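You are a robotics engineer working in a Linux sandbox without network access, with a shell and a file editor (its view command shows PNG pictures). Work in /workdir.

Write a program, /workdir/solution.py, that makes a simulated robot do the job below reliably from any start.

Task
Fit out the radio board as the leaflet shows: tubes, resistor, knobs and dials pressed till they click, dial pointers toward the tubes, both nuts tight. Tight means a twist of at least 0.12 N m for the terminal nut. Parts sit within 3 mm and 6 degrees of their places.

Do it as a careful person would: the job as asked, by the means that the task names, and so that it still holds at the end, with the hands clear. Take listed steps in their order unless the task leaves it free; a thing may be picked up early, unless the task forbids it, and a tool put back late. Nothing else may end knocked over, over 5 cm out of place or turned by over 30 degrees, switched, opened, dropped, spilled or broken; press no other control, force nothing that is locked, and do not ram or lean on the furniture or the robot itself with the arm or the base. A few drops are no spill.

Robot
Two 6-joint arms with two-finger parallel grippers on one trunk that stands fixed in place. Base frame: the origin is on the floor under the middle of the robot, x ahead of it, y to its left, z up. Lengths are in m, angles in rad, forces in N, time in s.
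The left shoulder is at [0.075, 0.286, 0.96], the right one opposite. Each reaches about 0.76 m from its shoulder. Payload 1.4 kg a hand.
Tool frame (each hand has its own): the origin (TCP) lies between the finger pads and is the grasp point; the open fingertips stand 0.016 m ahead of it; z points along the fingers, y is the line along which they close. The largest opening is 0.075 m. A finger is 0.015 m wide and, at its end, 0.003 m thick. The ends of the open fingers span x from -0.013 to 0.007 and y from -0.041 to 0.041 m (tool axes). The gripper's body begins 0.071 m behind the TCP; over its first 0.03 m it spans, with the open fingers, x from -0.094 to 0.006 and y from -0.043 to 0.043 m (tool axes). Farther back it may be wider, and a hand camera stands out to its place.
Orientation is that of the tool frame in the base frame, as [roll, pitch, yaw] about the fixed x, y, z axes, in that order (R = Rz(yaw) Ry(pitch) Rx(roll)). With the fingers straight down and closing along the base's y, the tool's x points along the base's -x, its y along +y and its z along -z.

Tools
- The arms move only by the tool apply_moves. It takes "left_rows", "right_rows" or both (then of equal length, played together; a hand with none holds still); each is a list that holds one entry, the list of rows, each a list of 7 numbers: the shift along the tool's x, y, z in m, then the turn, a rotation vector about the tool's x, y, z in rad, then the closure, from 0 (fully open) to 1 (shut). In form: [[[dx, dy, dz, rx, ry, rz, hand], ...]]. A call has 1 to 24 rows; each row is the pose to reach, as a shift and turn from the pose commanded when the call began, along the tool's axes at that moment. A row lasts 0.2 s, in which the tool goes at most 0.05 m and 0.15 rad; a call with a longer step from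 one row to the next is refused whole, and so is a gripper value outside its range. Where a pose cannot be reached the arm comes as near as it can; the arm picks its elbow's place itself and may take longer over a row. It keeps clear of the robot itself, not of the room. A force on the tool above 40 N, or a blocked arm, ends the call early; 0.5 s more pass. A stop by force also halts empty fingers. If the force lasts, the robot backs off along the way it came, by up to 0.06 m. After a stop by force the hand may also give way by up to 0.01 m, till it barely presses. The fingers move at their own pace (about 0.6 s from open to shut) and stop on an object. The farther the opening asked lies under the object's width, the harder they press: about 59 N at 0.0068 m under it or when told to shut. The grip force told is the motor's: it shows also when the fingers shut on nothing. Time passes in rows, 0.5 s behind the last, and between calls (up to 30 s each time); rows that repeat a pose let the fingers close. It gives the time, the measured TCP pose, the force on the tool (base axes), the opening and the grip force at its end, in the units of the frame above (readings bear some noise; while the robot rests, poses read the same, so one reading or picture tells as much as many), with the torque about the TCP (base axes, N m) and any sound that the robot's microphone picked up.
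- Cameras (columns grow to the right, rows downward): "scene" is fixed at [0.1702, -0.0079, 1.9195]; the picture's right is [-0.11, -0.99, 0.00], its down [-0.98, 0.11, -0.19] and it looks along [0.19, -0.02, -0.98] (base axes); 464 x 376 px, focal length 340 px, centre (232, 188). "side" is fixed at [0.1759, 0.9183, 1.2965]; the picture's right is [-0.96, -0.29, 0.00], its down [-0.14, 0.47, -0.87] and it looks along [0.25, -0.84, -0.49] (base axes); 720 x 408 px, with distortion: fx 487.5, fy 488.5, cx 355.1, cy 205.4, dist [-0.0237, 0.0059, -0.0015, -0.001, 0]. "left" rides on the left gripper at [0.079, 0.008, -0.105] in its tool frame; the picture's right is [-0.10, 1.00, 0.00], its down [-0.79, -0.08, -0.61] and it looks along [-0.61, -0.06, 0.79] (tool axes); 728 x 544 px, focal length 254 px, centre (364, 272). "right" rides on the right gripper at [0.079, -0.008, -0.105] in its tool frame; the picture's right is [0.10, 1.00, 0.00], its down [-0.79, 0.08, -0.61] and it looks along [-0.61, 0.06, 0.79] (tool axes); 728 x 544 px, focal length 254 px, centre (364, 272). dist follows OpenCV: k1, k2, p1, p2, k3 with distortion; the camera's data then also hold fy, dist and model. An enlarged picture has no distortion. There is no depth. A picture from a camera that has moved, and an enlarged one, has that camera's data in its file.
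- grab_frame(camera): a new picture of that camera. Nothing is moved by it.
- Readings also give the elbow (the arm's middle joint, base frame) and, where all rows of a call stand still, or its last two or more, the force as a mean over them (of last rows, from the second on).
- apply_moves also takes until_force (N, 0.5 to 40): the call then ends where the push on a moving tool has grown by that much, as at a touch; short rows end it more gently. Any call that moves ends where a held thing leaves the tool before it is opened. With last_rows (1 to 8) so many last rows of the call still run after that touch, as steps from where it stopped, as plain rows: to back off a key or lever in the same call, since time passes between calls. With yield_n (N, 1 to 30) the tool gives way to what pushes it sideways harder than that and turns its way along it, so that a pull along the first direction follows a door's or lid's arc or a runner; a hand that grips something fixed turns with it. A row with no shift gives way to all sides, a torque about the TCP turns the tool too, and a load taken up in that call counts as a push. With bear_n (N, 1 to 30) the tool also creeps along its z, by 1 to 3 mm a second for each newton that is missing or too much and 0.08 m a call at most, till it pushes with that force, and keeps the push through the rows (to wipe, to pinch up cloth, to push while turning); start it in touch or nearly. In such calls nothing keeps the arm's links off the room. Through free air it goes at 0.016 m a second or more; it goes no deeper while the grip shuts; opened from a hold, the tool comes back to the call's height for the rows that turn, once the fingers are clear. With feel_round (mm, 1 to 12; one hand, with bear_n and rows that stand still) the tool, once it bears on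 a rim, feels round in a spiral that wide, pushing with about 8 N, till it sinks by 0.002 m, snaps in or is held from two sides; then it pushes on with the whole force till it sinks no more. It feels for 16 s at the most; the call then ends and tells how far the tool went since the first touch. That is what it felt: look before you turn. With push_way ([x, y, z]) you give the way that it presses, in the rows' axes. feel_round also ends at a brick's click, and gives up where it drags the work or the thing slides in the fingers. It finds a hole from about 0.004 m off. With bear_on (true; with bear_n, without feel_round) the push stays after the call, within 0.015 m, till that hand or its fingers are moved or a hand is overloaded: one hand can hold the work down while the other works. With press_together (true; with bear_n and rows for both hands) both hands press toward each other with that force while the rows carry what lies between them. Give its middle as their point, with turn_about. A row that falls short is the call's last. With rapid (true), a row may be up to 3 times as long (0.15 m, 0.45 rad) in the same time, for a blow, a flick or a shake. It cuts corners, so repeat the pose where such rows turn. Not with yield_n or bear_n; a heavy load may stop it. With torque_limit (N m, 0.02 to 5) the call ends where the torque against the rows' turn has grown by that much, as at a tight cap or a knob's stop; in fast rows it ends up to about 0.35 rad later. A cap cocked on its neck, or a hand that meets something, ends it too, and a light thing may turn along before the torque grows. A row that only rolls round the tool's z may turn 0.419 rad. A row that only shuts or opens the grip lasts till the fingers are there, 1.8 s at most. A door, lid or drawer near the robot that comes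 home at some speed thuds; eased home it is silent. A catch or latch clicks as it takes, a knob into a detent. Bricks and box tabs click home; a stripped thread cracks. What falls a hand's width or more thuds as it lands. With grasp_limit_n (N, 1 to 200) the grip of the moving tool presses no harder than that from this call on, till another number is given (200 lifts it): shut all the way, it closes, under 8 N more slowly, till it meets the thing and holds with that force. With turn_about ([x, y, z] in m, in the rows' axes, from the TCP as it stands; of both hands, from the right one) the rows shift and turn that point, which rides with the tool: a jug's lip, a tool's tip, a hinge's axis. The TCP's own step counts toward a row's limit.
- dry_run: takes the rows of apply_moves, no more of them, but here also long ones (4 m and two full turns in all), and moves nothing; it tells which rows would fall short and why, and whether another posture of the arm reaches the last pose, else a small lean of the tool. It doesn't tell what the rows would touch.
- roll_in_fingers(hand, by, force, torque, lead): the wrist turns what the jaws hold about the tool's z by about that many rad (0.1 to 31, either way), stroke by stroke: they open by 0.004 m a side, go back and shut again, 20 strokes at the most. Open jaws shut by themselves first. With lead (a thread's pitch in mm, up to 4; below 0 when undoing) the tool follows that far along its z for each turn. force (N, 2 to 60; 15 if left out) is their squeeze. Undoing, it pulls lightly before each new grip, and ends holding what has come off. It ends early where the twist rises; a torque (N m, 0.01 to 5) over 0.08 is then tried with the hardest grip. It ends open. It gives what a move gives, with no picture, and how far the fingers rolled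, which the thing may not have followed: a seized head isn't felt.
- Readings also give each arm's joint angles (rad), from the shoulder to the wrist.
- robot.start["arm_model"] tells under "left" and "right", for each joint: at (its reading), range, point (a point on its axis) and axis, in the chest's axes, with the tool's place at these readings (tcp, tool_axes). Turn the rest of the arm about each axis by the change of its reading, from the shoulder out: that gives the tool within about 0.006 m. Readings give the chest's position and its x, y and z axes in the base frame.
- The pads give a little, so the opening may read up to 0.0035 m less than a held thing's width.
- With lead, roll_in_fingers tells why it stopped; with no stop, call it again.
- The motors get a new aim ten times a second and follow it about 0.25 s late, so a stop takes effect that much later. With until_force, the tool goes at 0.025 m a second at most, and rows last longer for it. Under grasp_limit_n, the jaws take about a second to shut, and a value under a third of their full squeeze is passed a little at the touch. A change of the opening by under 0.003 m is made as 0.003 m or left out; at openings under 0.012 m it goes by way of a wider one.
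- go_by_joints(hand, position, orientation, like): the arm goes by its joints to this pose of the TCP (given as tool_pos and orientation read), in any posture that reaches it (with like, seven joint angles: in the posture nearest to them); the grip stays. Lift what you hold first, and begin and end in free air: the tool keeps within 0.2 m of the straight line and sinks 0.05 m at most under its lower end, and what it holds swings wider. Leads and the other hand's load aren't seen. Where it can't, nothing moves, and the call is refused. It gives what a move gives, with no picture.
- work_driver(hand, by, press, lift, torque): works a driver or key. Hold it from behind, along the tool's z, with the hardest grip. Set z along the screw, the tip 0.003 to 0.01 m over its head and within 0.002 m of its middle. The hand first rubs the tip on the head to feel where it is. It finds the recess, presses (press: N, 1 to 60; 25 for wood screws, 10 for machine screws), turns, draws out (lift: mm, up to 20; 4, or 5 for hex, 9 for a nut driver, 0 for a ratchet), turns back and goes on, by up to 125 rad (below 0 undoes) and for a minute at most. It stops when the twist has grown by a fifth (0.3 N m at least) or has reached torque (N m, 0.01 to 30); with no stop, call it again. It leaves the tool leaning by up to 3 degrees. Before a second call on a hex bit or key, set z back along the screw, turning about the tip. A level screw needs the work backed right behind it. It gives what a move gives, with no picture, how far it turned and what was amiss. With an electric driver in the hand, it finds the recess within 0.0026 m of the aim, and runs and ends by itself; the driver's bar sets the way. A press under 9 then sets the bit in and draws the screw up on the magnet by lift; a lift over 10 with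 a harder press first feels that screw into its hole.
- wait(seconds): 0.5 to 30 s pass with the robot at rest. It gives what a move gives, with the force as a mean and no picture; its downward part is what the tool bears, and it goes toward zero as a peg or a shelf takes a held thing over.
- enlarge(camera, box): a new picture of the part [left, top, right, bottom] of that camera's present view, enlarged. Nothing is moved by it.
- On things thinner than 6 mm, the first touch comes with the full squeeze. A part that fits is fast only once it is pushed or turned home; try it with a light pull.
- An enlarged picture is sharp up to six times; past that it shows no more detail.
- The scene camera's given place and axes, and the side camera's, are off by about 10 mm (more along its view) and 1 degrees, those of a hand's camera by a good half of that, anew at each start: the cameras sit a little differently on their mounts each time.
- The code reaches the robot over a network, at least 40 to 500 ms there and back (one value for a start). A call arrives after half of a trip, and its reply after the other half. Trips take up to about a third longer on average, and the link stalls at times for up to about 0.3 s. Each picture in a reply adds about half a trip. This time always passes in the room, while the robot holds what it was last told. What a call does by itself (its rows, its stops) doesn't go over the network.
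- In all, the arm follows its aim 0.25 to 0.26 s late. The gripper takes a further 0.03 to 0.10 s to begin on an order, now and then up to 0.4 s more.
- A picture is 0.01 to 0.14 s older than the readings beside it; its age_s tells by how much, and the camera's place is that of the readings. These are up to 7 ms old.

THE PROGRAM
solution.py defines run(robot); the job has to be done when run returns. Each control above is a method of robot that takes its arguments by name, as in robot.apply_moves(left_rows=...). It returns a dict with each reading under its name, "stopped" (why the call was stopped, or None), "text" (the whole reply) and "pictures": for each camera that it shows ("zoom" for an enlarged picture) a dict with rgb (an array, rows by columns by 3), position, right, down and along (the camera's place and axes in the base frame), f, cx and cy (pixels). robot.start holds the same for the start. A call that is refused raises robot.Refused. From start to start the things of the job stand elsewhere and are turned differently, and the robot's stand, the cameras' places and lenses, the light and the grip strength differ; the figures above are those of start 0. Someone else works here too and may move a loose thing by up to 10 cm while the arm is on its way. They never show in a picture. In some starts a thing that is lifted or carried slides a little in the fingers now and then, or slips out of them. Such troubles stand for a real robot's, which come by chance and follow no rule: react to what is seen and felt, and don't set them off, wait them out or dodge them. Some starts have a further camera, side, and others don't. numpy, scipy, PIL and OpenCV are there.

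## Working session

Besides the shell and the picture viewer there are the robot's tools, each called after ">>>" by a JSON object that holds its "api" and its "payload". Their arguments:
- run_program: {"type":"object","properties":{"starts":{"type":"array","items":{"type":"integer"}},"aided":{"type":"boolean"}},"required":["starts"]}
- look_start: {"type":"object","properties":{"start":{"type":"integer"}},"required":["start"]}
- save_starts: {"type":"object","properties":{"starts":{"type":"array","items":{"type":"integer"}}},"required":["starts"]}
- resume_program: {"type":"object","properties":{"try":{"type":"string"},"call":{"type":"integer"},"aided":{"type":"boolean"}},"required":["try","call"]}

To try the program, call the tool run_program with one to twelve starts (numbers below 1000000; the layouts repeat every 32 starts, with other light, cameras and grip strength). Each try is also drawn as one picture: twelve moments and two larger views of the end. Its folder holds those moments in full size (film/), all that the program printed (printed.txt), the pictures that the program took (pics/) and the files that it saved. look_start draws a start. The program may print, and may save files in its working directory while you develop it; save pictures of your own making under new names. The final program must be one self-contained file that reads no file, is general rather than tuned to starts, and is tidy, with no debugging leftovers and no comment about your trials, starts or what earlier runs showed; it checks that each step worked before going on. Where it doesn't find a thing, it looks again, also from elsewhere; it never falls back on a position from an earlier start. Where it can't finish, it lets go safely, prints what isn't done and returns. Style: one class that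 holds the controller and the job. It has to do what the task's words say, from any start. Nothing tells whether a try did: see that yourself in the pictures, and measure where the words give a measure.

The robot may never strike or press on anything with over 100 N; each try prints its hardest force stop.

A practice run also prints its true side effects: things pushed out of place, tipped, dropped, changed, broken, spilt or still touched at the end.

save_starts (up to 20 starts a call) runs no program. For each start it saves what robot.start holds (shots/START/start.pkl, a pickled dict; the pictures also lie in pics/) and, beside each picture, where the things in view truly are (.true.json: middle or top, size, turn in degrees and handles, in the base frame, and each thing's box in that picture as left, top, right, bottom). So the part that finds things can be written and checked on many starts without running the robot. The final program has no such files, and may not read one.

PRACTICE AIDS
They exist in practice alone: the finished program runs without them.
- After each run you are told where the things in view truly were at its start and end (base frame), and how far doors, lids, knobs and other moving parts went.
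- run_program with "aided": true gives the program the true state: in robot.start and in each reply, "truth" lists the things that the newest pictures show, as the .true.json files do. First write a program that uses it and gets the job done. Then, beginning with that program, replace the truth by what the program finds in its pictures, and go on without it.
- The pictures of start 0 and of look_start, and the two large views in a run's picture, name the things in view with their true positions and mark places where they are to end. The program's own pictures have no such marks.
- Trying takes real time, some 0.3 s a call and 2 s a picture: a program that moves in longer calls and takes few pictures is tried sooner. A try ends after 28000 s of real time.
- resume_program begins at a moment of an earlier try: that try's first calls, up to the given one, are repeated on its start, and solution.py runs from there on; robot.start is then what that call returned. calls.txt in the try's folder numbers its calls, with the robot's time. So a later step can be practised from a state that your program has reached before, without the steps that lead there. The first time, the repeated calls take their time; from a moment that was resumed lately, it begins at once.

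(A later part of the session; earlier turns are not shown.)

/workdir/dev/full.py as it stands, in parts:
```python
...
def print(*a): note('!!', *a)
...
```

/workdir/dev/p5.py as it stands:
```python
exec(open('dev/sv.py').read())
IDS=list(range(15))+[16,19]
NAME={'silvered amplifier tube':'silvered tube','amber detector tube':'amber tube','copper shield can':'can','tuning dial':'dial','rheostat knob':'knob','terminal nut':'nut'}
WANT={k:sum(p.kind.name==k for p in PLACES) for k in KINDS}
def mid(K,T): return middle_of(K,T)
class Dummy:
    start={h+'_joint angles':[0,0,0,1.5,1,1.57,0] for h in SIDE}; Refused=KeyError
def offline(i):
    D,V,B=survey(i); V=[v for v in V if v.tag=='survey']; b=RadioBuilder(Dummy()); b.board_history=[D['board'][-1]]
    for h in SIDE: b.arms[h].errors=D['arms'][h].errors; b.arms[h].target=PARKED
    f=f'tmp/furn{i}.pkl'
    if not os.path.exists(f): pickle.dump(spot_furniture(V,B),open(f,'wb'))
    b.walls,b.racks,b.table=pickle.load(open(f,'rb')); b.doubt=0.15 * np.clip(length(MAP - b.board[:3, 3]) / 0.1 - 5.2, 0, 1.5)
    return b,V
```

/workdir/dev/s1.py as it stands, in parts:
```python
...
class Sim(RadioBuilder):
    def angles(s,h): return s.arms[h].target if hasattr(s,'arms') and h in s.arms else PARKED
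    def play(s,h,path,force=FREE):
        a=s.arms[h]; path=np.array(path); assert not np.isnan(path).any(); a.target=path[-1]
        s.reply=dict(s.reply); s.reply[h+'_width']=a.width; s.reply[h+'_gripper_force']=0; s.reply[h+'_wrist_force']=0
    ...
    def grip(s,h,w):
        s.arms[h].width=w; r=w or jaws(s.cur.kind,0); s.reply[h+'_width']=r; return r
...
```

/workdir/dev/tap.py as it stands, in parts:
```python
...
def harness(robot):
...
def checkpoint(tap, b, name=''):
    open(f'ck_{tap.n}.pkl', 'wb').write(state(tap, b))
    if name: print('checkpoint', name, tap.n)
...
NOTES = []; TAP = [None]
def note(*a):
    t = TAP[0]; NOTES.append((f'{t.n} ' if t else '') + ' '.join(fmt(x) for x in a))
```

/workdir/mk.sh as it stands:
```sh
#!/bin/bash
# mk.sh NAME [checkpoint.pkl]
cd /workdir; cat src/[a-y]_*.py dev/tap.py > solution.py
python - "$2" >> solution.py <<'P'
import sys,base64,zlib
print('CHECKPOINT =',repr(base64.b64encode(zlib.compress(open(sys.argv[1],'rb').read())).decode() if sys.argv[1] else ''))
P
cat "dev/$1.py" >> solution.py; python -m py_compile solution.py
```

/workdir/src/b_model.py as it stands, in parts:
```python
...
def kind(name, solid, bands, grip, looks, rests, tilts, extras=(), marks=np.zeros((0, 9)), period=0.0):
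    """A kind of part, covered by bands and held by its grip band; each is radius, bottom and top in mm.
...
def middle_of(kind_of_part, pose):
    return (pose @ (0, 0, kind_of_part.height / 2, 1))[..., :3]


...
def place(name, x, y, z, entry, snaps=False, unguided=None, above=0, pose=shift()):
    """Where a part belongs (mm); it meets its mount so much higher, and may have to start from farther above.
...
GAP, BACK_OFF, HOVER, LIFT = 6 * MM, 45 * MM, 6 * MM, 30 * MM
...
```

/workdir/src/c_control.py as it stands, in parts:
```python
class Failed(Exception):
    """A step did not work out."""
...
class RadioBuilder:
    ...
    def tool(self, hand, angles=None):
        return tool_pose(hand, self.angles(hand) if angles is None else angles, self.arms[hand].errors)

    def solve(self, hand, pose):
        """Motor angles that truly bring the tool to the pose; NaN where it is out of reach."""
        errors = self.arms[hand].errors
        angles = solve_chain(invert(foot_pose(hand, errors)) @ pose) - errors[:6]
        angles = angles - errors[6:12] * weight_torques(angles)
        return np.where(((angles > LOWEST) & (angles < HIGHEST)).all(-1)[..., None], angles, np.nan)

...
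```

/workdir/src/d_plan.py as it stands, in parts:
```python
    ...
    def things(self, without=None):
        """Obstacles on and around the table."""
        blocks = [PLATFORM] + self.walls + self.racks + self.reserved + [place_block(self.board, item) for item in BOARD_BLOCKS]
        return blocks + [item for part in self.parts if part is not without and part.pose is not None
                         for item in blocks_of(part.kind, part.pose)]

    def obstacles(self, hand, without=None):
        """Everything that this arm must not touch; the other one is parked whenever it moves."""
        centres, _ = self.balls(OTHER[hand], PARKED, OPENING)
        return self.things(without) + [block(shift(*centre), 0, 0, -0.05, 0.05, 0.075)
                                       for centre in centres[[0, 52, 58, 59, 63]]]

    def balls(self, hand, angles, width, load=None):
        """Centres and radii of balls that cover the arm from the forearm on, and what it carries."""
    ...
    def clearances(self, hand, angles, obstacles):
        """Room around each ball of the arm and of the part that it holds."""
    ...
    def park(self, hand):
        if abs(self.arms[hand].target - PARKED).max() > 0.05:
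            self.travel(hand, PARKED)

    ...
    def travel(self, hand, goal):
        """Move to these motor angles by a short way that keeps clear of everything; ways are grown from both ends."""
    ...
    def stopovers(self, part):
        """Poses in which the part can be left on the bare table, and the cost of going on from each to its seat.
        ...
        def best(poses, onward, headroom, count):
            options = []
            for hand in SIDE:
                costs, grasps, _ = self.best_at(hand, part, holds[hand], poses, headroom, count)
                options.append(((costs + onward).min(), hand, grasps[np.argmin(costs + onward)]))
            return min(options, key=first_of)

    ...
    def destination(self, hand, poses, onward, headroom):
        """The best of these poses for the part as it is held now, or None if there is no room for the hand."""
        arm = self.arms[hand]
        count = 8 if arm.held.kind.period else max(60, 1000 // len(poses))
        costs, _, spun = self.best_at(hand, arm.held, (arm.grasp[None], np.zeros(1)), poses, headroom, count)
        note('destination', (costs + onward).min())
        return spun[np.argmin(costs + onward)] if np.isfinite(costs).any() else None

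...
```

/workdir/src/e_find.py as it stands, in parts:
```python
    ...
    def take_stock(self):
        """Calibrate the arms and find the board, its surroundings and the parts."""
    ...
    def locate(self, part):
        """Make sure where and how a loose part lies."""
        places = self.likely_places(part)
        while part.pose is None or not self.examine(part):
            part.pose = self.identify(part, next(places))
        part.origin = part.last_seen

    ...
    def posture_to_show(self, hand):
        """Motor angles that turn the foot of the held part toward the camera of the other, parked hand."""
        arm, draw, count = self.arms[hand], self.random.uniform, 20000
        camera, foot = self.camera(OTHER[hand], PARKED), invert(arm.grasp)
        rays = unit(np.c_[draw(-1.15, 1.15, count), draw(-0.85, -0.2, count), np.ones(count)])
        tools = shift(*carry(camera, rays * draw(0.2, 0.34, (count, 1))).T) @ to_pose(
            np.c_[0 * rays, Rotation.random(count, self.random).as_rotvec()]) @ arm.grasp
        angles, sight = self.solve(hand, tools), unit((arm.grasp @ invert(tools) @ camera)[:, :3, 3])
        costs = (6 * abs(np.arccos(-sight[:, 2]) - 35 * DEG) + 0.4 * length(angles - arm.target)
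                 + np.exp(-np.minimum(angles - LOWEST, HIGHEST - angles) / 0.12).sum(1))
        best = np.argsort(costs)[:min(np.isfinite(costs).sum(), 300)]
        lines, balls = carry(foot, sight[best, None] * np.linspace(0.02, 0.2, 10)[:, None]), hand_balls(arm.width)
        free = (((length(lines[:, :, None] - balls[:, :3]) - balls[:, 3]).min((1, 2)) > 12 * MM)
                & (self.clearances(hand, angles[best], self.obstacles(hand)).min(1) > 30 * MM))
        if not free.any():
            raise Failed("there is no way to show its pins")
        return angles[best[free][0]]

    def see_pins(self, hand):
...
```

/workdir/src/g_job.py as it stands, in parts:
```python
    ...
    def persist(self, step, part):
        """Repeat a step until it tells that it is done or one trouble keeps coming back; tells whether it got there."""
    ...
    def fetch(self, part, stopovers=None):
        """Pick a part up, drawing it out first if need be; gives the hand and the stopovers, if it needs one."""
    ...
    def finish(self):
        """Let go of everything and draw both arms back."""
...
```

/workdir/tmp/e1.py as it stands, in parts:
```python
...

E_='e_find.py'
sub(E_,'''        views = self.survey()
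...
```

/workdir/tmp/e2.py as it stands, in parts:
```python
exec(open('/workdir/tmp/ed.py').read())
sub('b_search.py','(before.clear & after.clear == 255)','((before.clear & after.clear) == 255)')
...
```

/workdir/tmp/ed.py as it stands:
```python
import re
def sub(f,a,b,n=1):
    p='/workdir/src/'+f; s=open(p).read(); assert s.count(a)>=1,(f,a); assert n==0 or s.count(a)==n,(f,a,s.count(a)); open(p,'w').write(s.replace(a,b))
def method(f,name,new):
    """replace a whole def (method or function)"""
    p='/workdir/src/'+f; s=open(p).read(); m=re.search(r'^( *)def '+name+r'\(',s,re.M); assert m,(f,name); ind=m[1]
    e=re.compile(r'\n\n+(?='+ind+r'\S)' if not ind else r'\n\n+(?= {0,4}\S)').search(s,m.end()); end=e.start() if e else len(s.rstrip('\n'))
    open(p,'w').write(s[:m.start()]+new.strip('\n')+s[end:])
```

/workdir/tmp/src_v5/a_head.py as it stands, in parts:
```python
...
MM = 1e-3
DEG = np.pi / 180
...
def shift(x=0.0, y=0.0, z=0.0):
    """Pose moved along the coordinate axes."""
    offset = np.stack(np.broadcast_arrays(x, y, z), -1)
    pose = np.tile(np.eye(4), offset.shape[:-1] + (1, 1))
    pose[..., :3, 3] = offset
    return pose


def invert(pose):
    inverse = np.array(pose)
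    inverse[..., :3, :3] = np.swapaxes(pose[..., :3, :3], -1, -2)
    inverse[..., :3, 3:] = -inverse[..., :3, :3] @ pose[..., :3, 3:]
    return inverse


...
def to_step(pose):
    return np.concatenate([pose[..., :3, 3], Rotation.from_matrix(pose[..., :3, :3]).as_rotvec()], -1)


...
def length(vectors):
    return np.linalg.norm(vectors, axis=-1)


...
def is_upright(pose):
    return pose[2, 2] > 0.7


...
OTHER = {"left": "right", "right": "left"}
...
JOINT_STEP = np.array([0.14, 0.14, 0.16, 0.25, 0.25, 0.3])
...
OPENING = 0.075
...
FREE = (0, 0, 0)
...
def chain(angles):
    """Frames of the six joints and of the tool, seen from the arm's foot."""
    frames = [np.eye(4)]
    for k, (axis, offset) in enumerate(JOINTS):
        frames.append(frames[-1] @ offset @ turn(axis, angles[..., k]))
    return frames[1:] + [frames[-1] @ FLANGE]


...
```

```bash
cd /workdir; cat > tmp/e3.py <<'E'
exec(open('/workdir/tmp/ed.py').read())
sub('e_find.py','''        free = (((length(lines[:, :, None] - balls[:, :3]) - balls[:, 3]).min((1, 2)) > 12 * MM)
                & (self.clearances(hand, angles[best], self.obstacles(hand)).min(1) > 30 * MM))
        if not free.any():
            raise Failed("there is no way to show its pins")
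        return angles[best[free][0]]
''','''        hidden = (length(lines[:, :, None] - balls[:, :3]) - balls[:, 3]).min((1, 2)) < 8 * MM
        cramped = self.clearances(hand, angles[best], self.obstacles(hand)).min(1) < 30 * MM
        if cramped.all():
            raise Failed("there is no room to show its pins")
        return angles[best[np.argmin(hidden + 2 * cramped)]]
''')
E
python tmp/e3.py; cat > dev/x11.py <<'E'
def run(robot):
    tap, b = harness(robot); TAP[0] = tap; t0 = time.process_time(); drops = []
    def flush(): open('notes.txt', 'w').write('\n'.join(NOTES) + '\n'); pickle.dump(drops, open('drops.pkl', 'wb'))
    NAME = {'silvered tube': 'silvered', 'amber tube': 'amber', 'can': 'can', 'dial': 'dial', 'knob': 'knob', 'nut': 'nut', 'resistor': 'resistor'}
    def truths(part):
        return [(t['centre'], t.get('tilt'), t.get('yaw')) for t in (tap.truth['things'] if isinstance(tap.truth, dict) else tap.truth) if NAME.get(part.kind.name, part.kind.name) in t['name']]
    def guard(f):
        def g(part):
            if b.reply['time_s'] > LIMIT: return True
            try: return f(part)
            except (Failed, robot.Refused): raise
            except Exception as e:
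                note('BUG', traceback.format_exc()); raise Failed('bug ' + repr(e))
        return g
    ident = b.identify
    def identify(part, point):
        n0 = len(tap.views); part.pose = None; things = b.things(); c0 = time.process_time(); r = ident(part, point)
        drops.append(dict(what='identify', kind=part.kind.name, point=point, things=things, views=[v['n'] for v in tap.views[n0:]], pose=r, truth=truths(part), board=b.board, cpu=time.process_time() - c0)); return r
    b.identify = identify
    over = b.overview
    def overview():
        v = over(); drops.append(dict(what='scene', n=tap.n, pose=v.pose, clear=np.packbits(v.clear > 0), truth=tap.truth)); return v
    b.overview = overview
    rng = np.random.default_rng(int(abs(robot.start['pictures']['scene']['position'][0]) * 1e6))
    def drop(part):
        hand, st = b.fetch(part); arm = b.arms[hand]
        pose = None if st else b.destination(hand, (b.board @ part.place.seat)[None], 0, part.place.headroom)
        goal = shift(z=part.place.headroom) @ pose if pose is not None else shift(z=LIFT) @ b.destination(hand, *(st or b.stopovers(part)), LIFT)
        got = []; play = b.play; b.park(OTHER[hand]); b.play = lambda h, path, force=FREE: got.append(path)
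        try: b.travel(hand, b.solve(hand, goal @ arm.grasp))
        finally: b.play = play
        way = np.vstack([arm.target, got[0]]); s = np.r_[0, np.cumsum(abs(np.diff(way, axis=0) / JOINT_STEP).max(1))]
        dense = np.array([np.interp(np.linspace(0, s[-1], int(s[-1] * 1.3) + 4), s, way[:, j]) for j in range(6)]).T
        k = int(rng.uniform(0.15, 0.85) * (len(dense) - 2)) + 1
        rows = dense[1:k + 3]; rows = rows[-20:]
        if k + 2 > 20: b.play(hand, [rows[0]])
        steps = to_step(invert(chain(arm.aim)[-1]) @ chain(rows)[-1]); closure = np.ones(len(rows)); closure[-3:] = 0.1
        try: b.reply = tap.apply_moves(**{hand + '_rows': [np.c_[steps, closure].tolist()]}, rapid=True)
        except robot.Refused as e: note('refused', e); b.grip(hand, OPENING)
        arm.aim, arm.target = None, b.angles(hand); arm.width = OPENING
        part.last_seen = middle_of(part.kind, b.tool(hand) @ invert(arm.grasp)); arm.held = None
        note('DROP', part.kind.name, part.last_seen * 1e3, b.reply['stopped'], b.reply.get('heard'))
        b.grip(hand, 0); return True
    def find(part):
        b.locate(part); note('LOCATED', middle_of(part.kind, part.pose) * 1e3, np.arccos(part.pose[2, 2].clip(-1, 1)) / DEG, 'truth', [(np.array(c) * 1e3, t) for c, t, y in truths(part)]); return True
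    b.tighten = lambda part: None
    LIMIT = 900
    try:
        b.take_stock(); checkpoint(tap, b); b.scene = b.overview()
        coil = b.parts[5 + rng.integers(3)]
        note('== coil'); b.persist(guard(b.fit), coil); b.finish()
        odd = [b.parts[k] for k in rng.permutation([rng.choice([8, 9]), 11, rng.choice([13, 14]), rng.choice([15, 16])])]
        rest = [b.parts[k] for k in rng.permutation([0, 4, 10, 5 if coil is not b.parts[5] else 6])]
        for part in odd + rest:
            if b.reply['time_s'] > LIMIT: break
            note('==', part.kind.name, 't', b.reply['time_s'], 'cpu', time.process_time() - t0)
            b.scene = b.overview()
            if b.persist(guard(drop), part):
                try: guard(find)(part)
                except Failed as e: note('!!', e)
            b.finish(); flush()
        for part in odd + rest:
            if part.pose is not None and not is_upright(part.pose) and part in odd and b.reply['time_s'] < LIMIT + 100:
                LIMIT = 1050; note('== fit', part.kind.name, 't', b.reply['time_s']); b.scene = b.overview()
                b.persist(guard(b.fit), part); b.finish(); flush()
    except Exception: note('BUG', traceback.format_exc())
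    flush(); finish(tap, b)
    builtins.print('troubles', sum('!!' in n for n in NOTES), 'bugs', sum('BUG' in n for n in NOTES))
E
cat tmp/o1.txt | tail -22; grep -h 'show\|!!' tmp/notes{0,11,8,5,3}.txt | head -30; ./mk.sh x11
```

```text
   drag dial [ 0.42 -0.3 ] -> [ 0.41 -0.27] drag -1.88 right lean 29 to -40 cam 29 tilt 0 [-13.2 23.8 0.0]
dial: no grasp reaches it
   drag dial [ 0.41 -0.27] -> [ 0.38 -0.27] drag -1.06 right lean 29 to -6 cam 29 tilt 0 [-25.8 1.2 0.0]
   drag dial [ 0.38 -0.27] -> [ 0.4  -0.31] drag -0.33 right lean 29 to 128 cam 0 tilt 29 [21.5 -36.1 0.0]
   drag dial [ 0.4  -0.31] -> [ 0.42 -0.28] drag -1.83 right lean 30 to -113 cam 0 tilt -30 [17.3 25.4 0.0]
   drag dial [ 0.42 -0.28] -> [ 0.4  -0.28] drag -1.58 right lean 31 to 1 cam 31 tilt 0 [-25.0 -3.1 0.0]
   drag dial [ 0.4  -0.28] -> [ 0.42 -0.31] drag -0.88 right lean 31 to 114 cam 0 tilt 31 [20.0 -23.9 0.0]
dial: no grasp reaches it
   drag dial [ 0.42 -0.31] -> [ 0.41 -0.28] drag -2.00 right lean 29 to -57 cam 29 tilt 0 [-6.8 26.4 0.0]
   drag dial [ 0.41 -0.28] -> [ 0.39 -0.27] drag -1.16 right lean 30 to -31 cam 30 tilt 0 [-22.9 15.5 0.0]
   drag dial [ 0.39 -0.27] -> [ 0.37 -0.28] drag -0.36 right lean 29 to 30 cam 29 tilt 0 [-20.6 -15.6 0.0]
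   drag dial [ 0.37 -0.28] -> [ 0.41 -0.3 ] drag -0.79 right lean 30 to 125 cam 0 tilt 30 [47.1 -21.1 0.0]
   drag dial [ 0.41 -0.3 ] -> [ 0.4  -0.28] drag -1.58 right lean 31 to -53 cam 31 tilt 0 [-14.0 26.9 0.0]
dial: no grasp reaches it
   drag dial [ 0.4  -0.28] -> [ 0.41 -0.3 ] drag -0.94 right lean 31 to 91 cam 0 tilt 31 [7.8 -24.5 0.0]
   drag dial [ 0.41 -0.3 ] -> [ 0.42 -0.28] drag -1.82 right lean 30 to -113 cam 0 tilt -30 [11.9 22.9 0.0]
   drag dial [ 0.42 -0.28] -> [ 0.39 -0.28] drag -1.45 right lean 30 to -15 cam 30 tilt 0 [-25.4 -1.0 0.0]
   drag dial [ 0.39 -0.28] -> [ 0.42 -0.3 ] drag -0.86 right lean 33 to 108 cam 0 tilt 33 [26.0 -21.8 0.0]
   drag dial [ 0.42 -0.3 ] -> [ 0.4  -0.28] drag -1.56 right lean 29 to -23 cam 29 tilt 0 [-19.5 23.1 0.0]
dial: no grasp reaches it
   FAILED 16 dial [ 0.41 -0.51] [-0. -0. -1.]
   time 115
show [0.9 0.9 1.3 1.4 -1.4 1.2]
show [-1.1 0.6 1.4 0.6 0.5 1.4]
show [-0.9 0.4 1.7 0.7 0.6 -1.9]
show [0.7 0.9 1.7 1.1 -1.1 2.0]
show [0.8 0.3 2.2 -0.0 -0.7 2.0]
show [-0.7 0.5 2.1 0.1 0.9 -1.5]
show [0.8 0.9 1.5 0.8 -1.1 1.5]
show [0.9 0.2 2.3 -0.6 -1.2 -0.5]
show [0.9 0.2 2.4 -0.7 -0.8 1.0]
show [0.8 0.1 2.4 -0.4 -0.7 1.4]
show [0.8 0.5 1.9 0.5 -1.1 1.8]
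show [0.8 0.5 1.7 0.9 -0.9 1.7]
show [0.8 0.3 2.6 -1.0 -0.8 1.9]
```

```bash
cd /workdir; sleep 60; pgrep -af s1.py; tail -n +42 tmp/o1.txt | grep -v 'drag dial'
```

```text
7461 timeout 550 python dev/s1.py 0 11
   time 115
```

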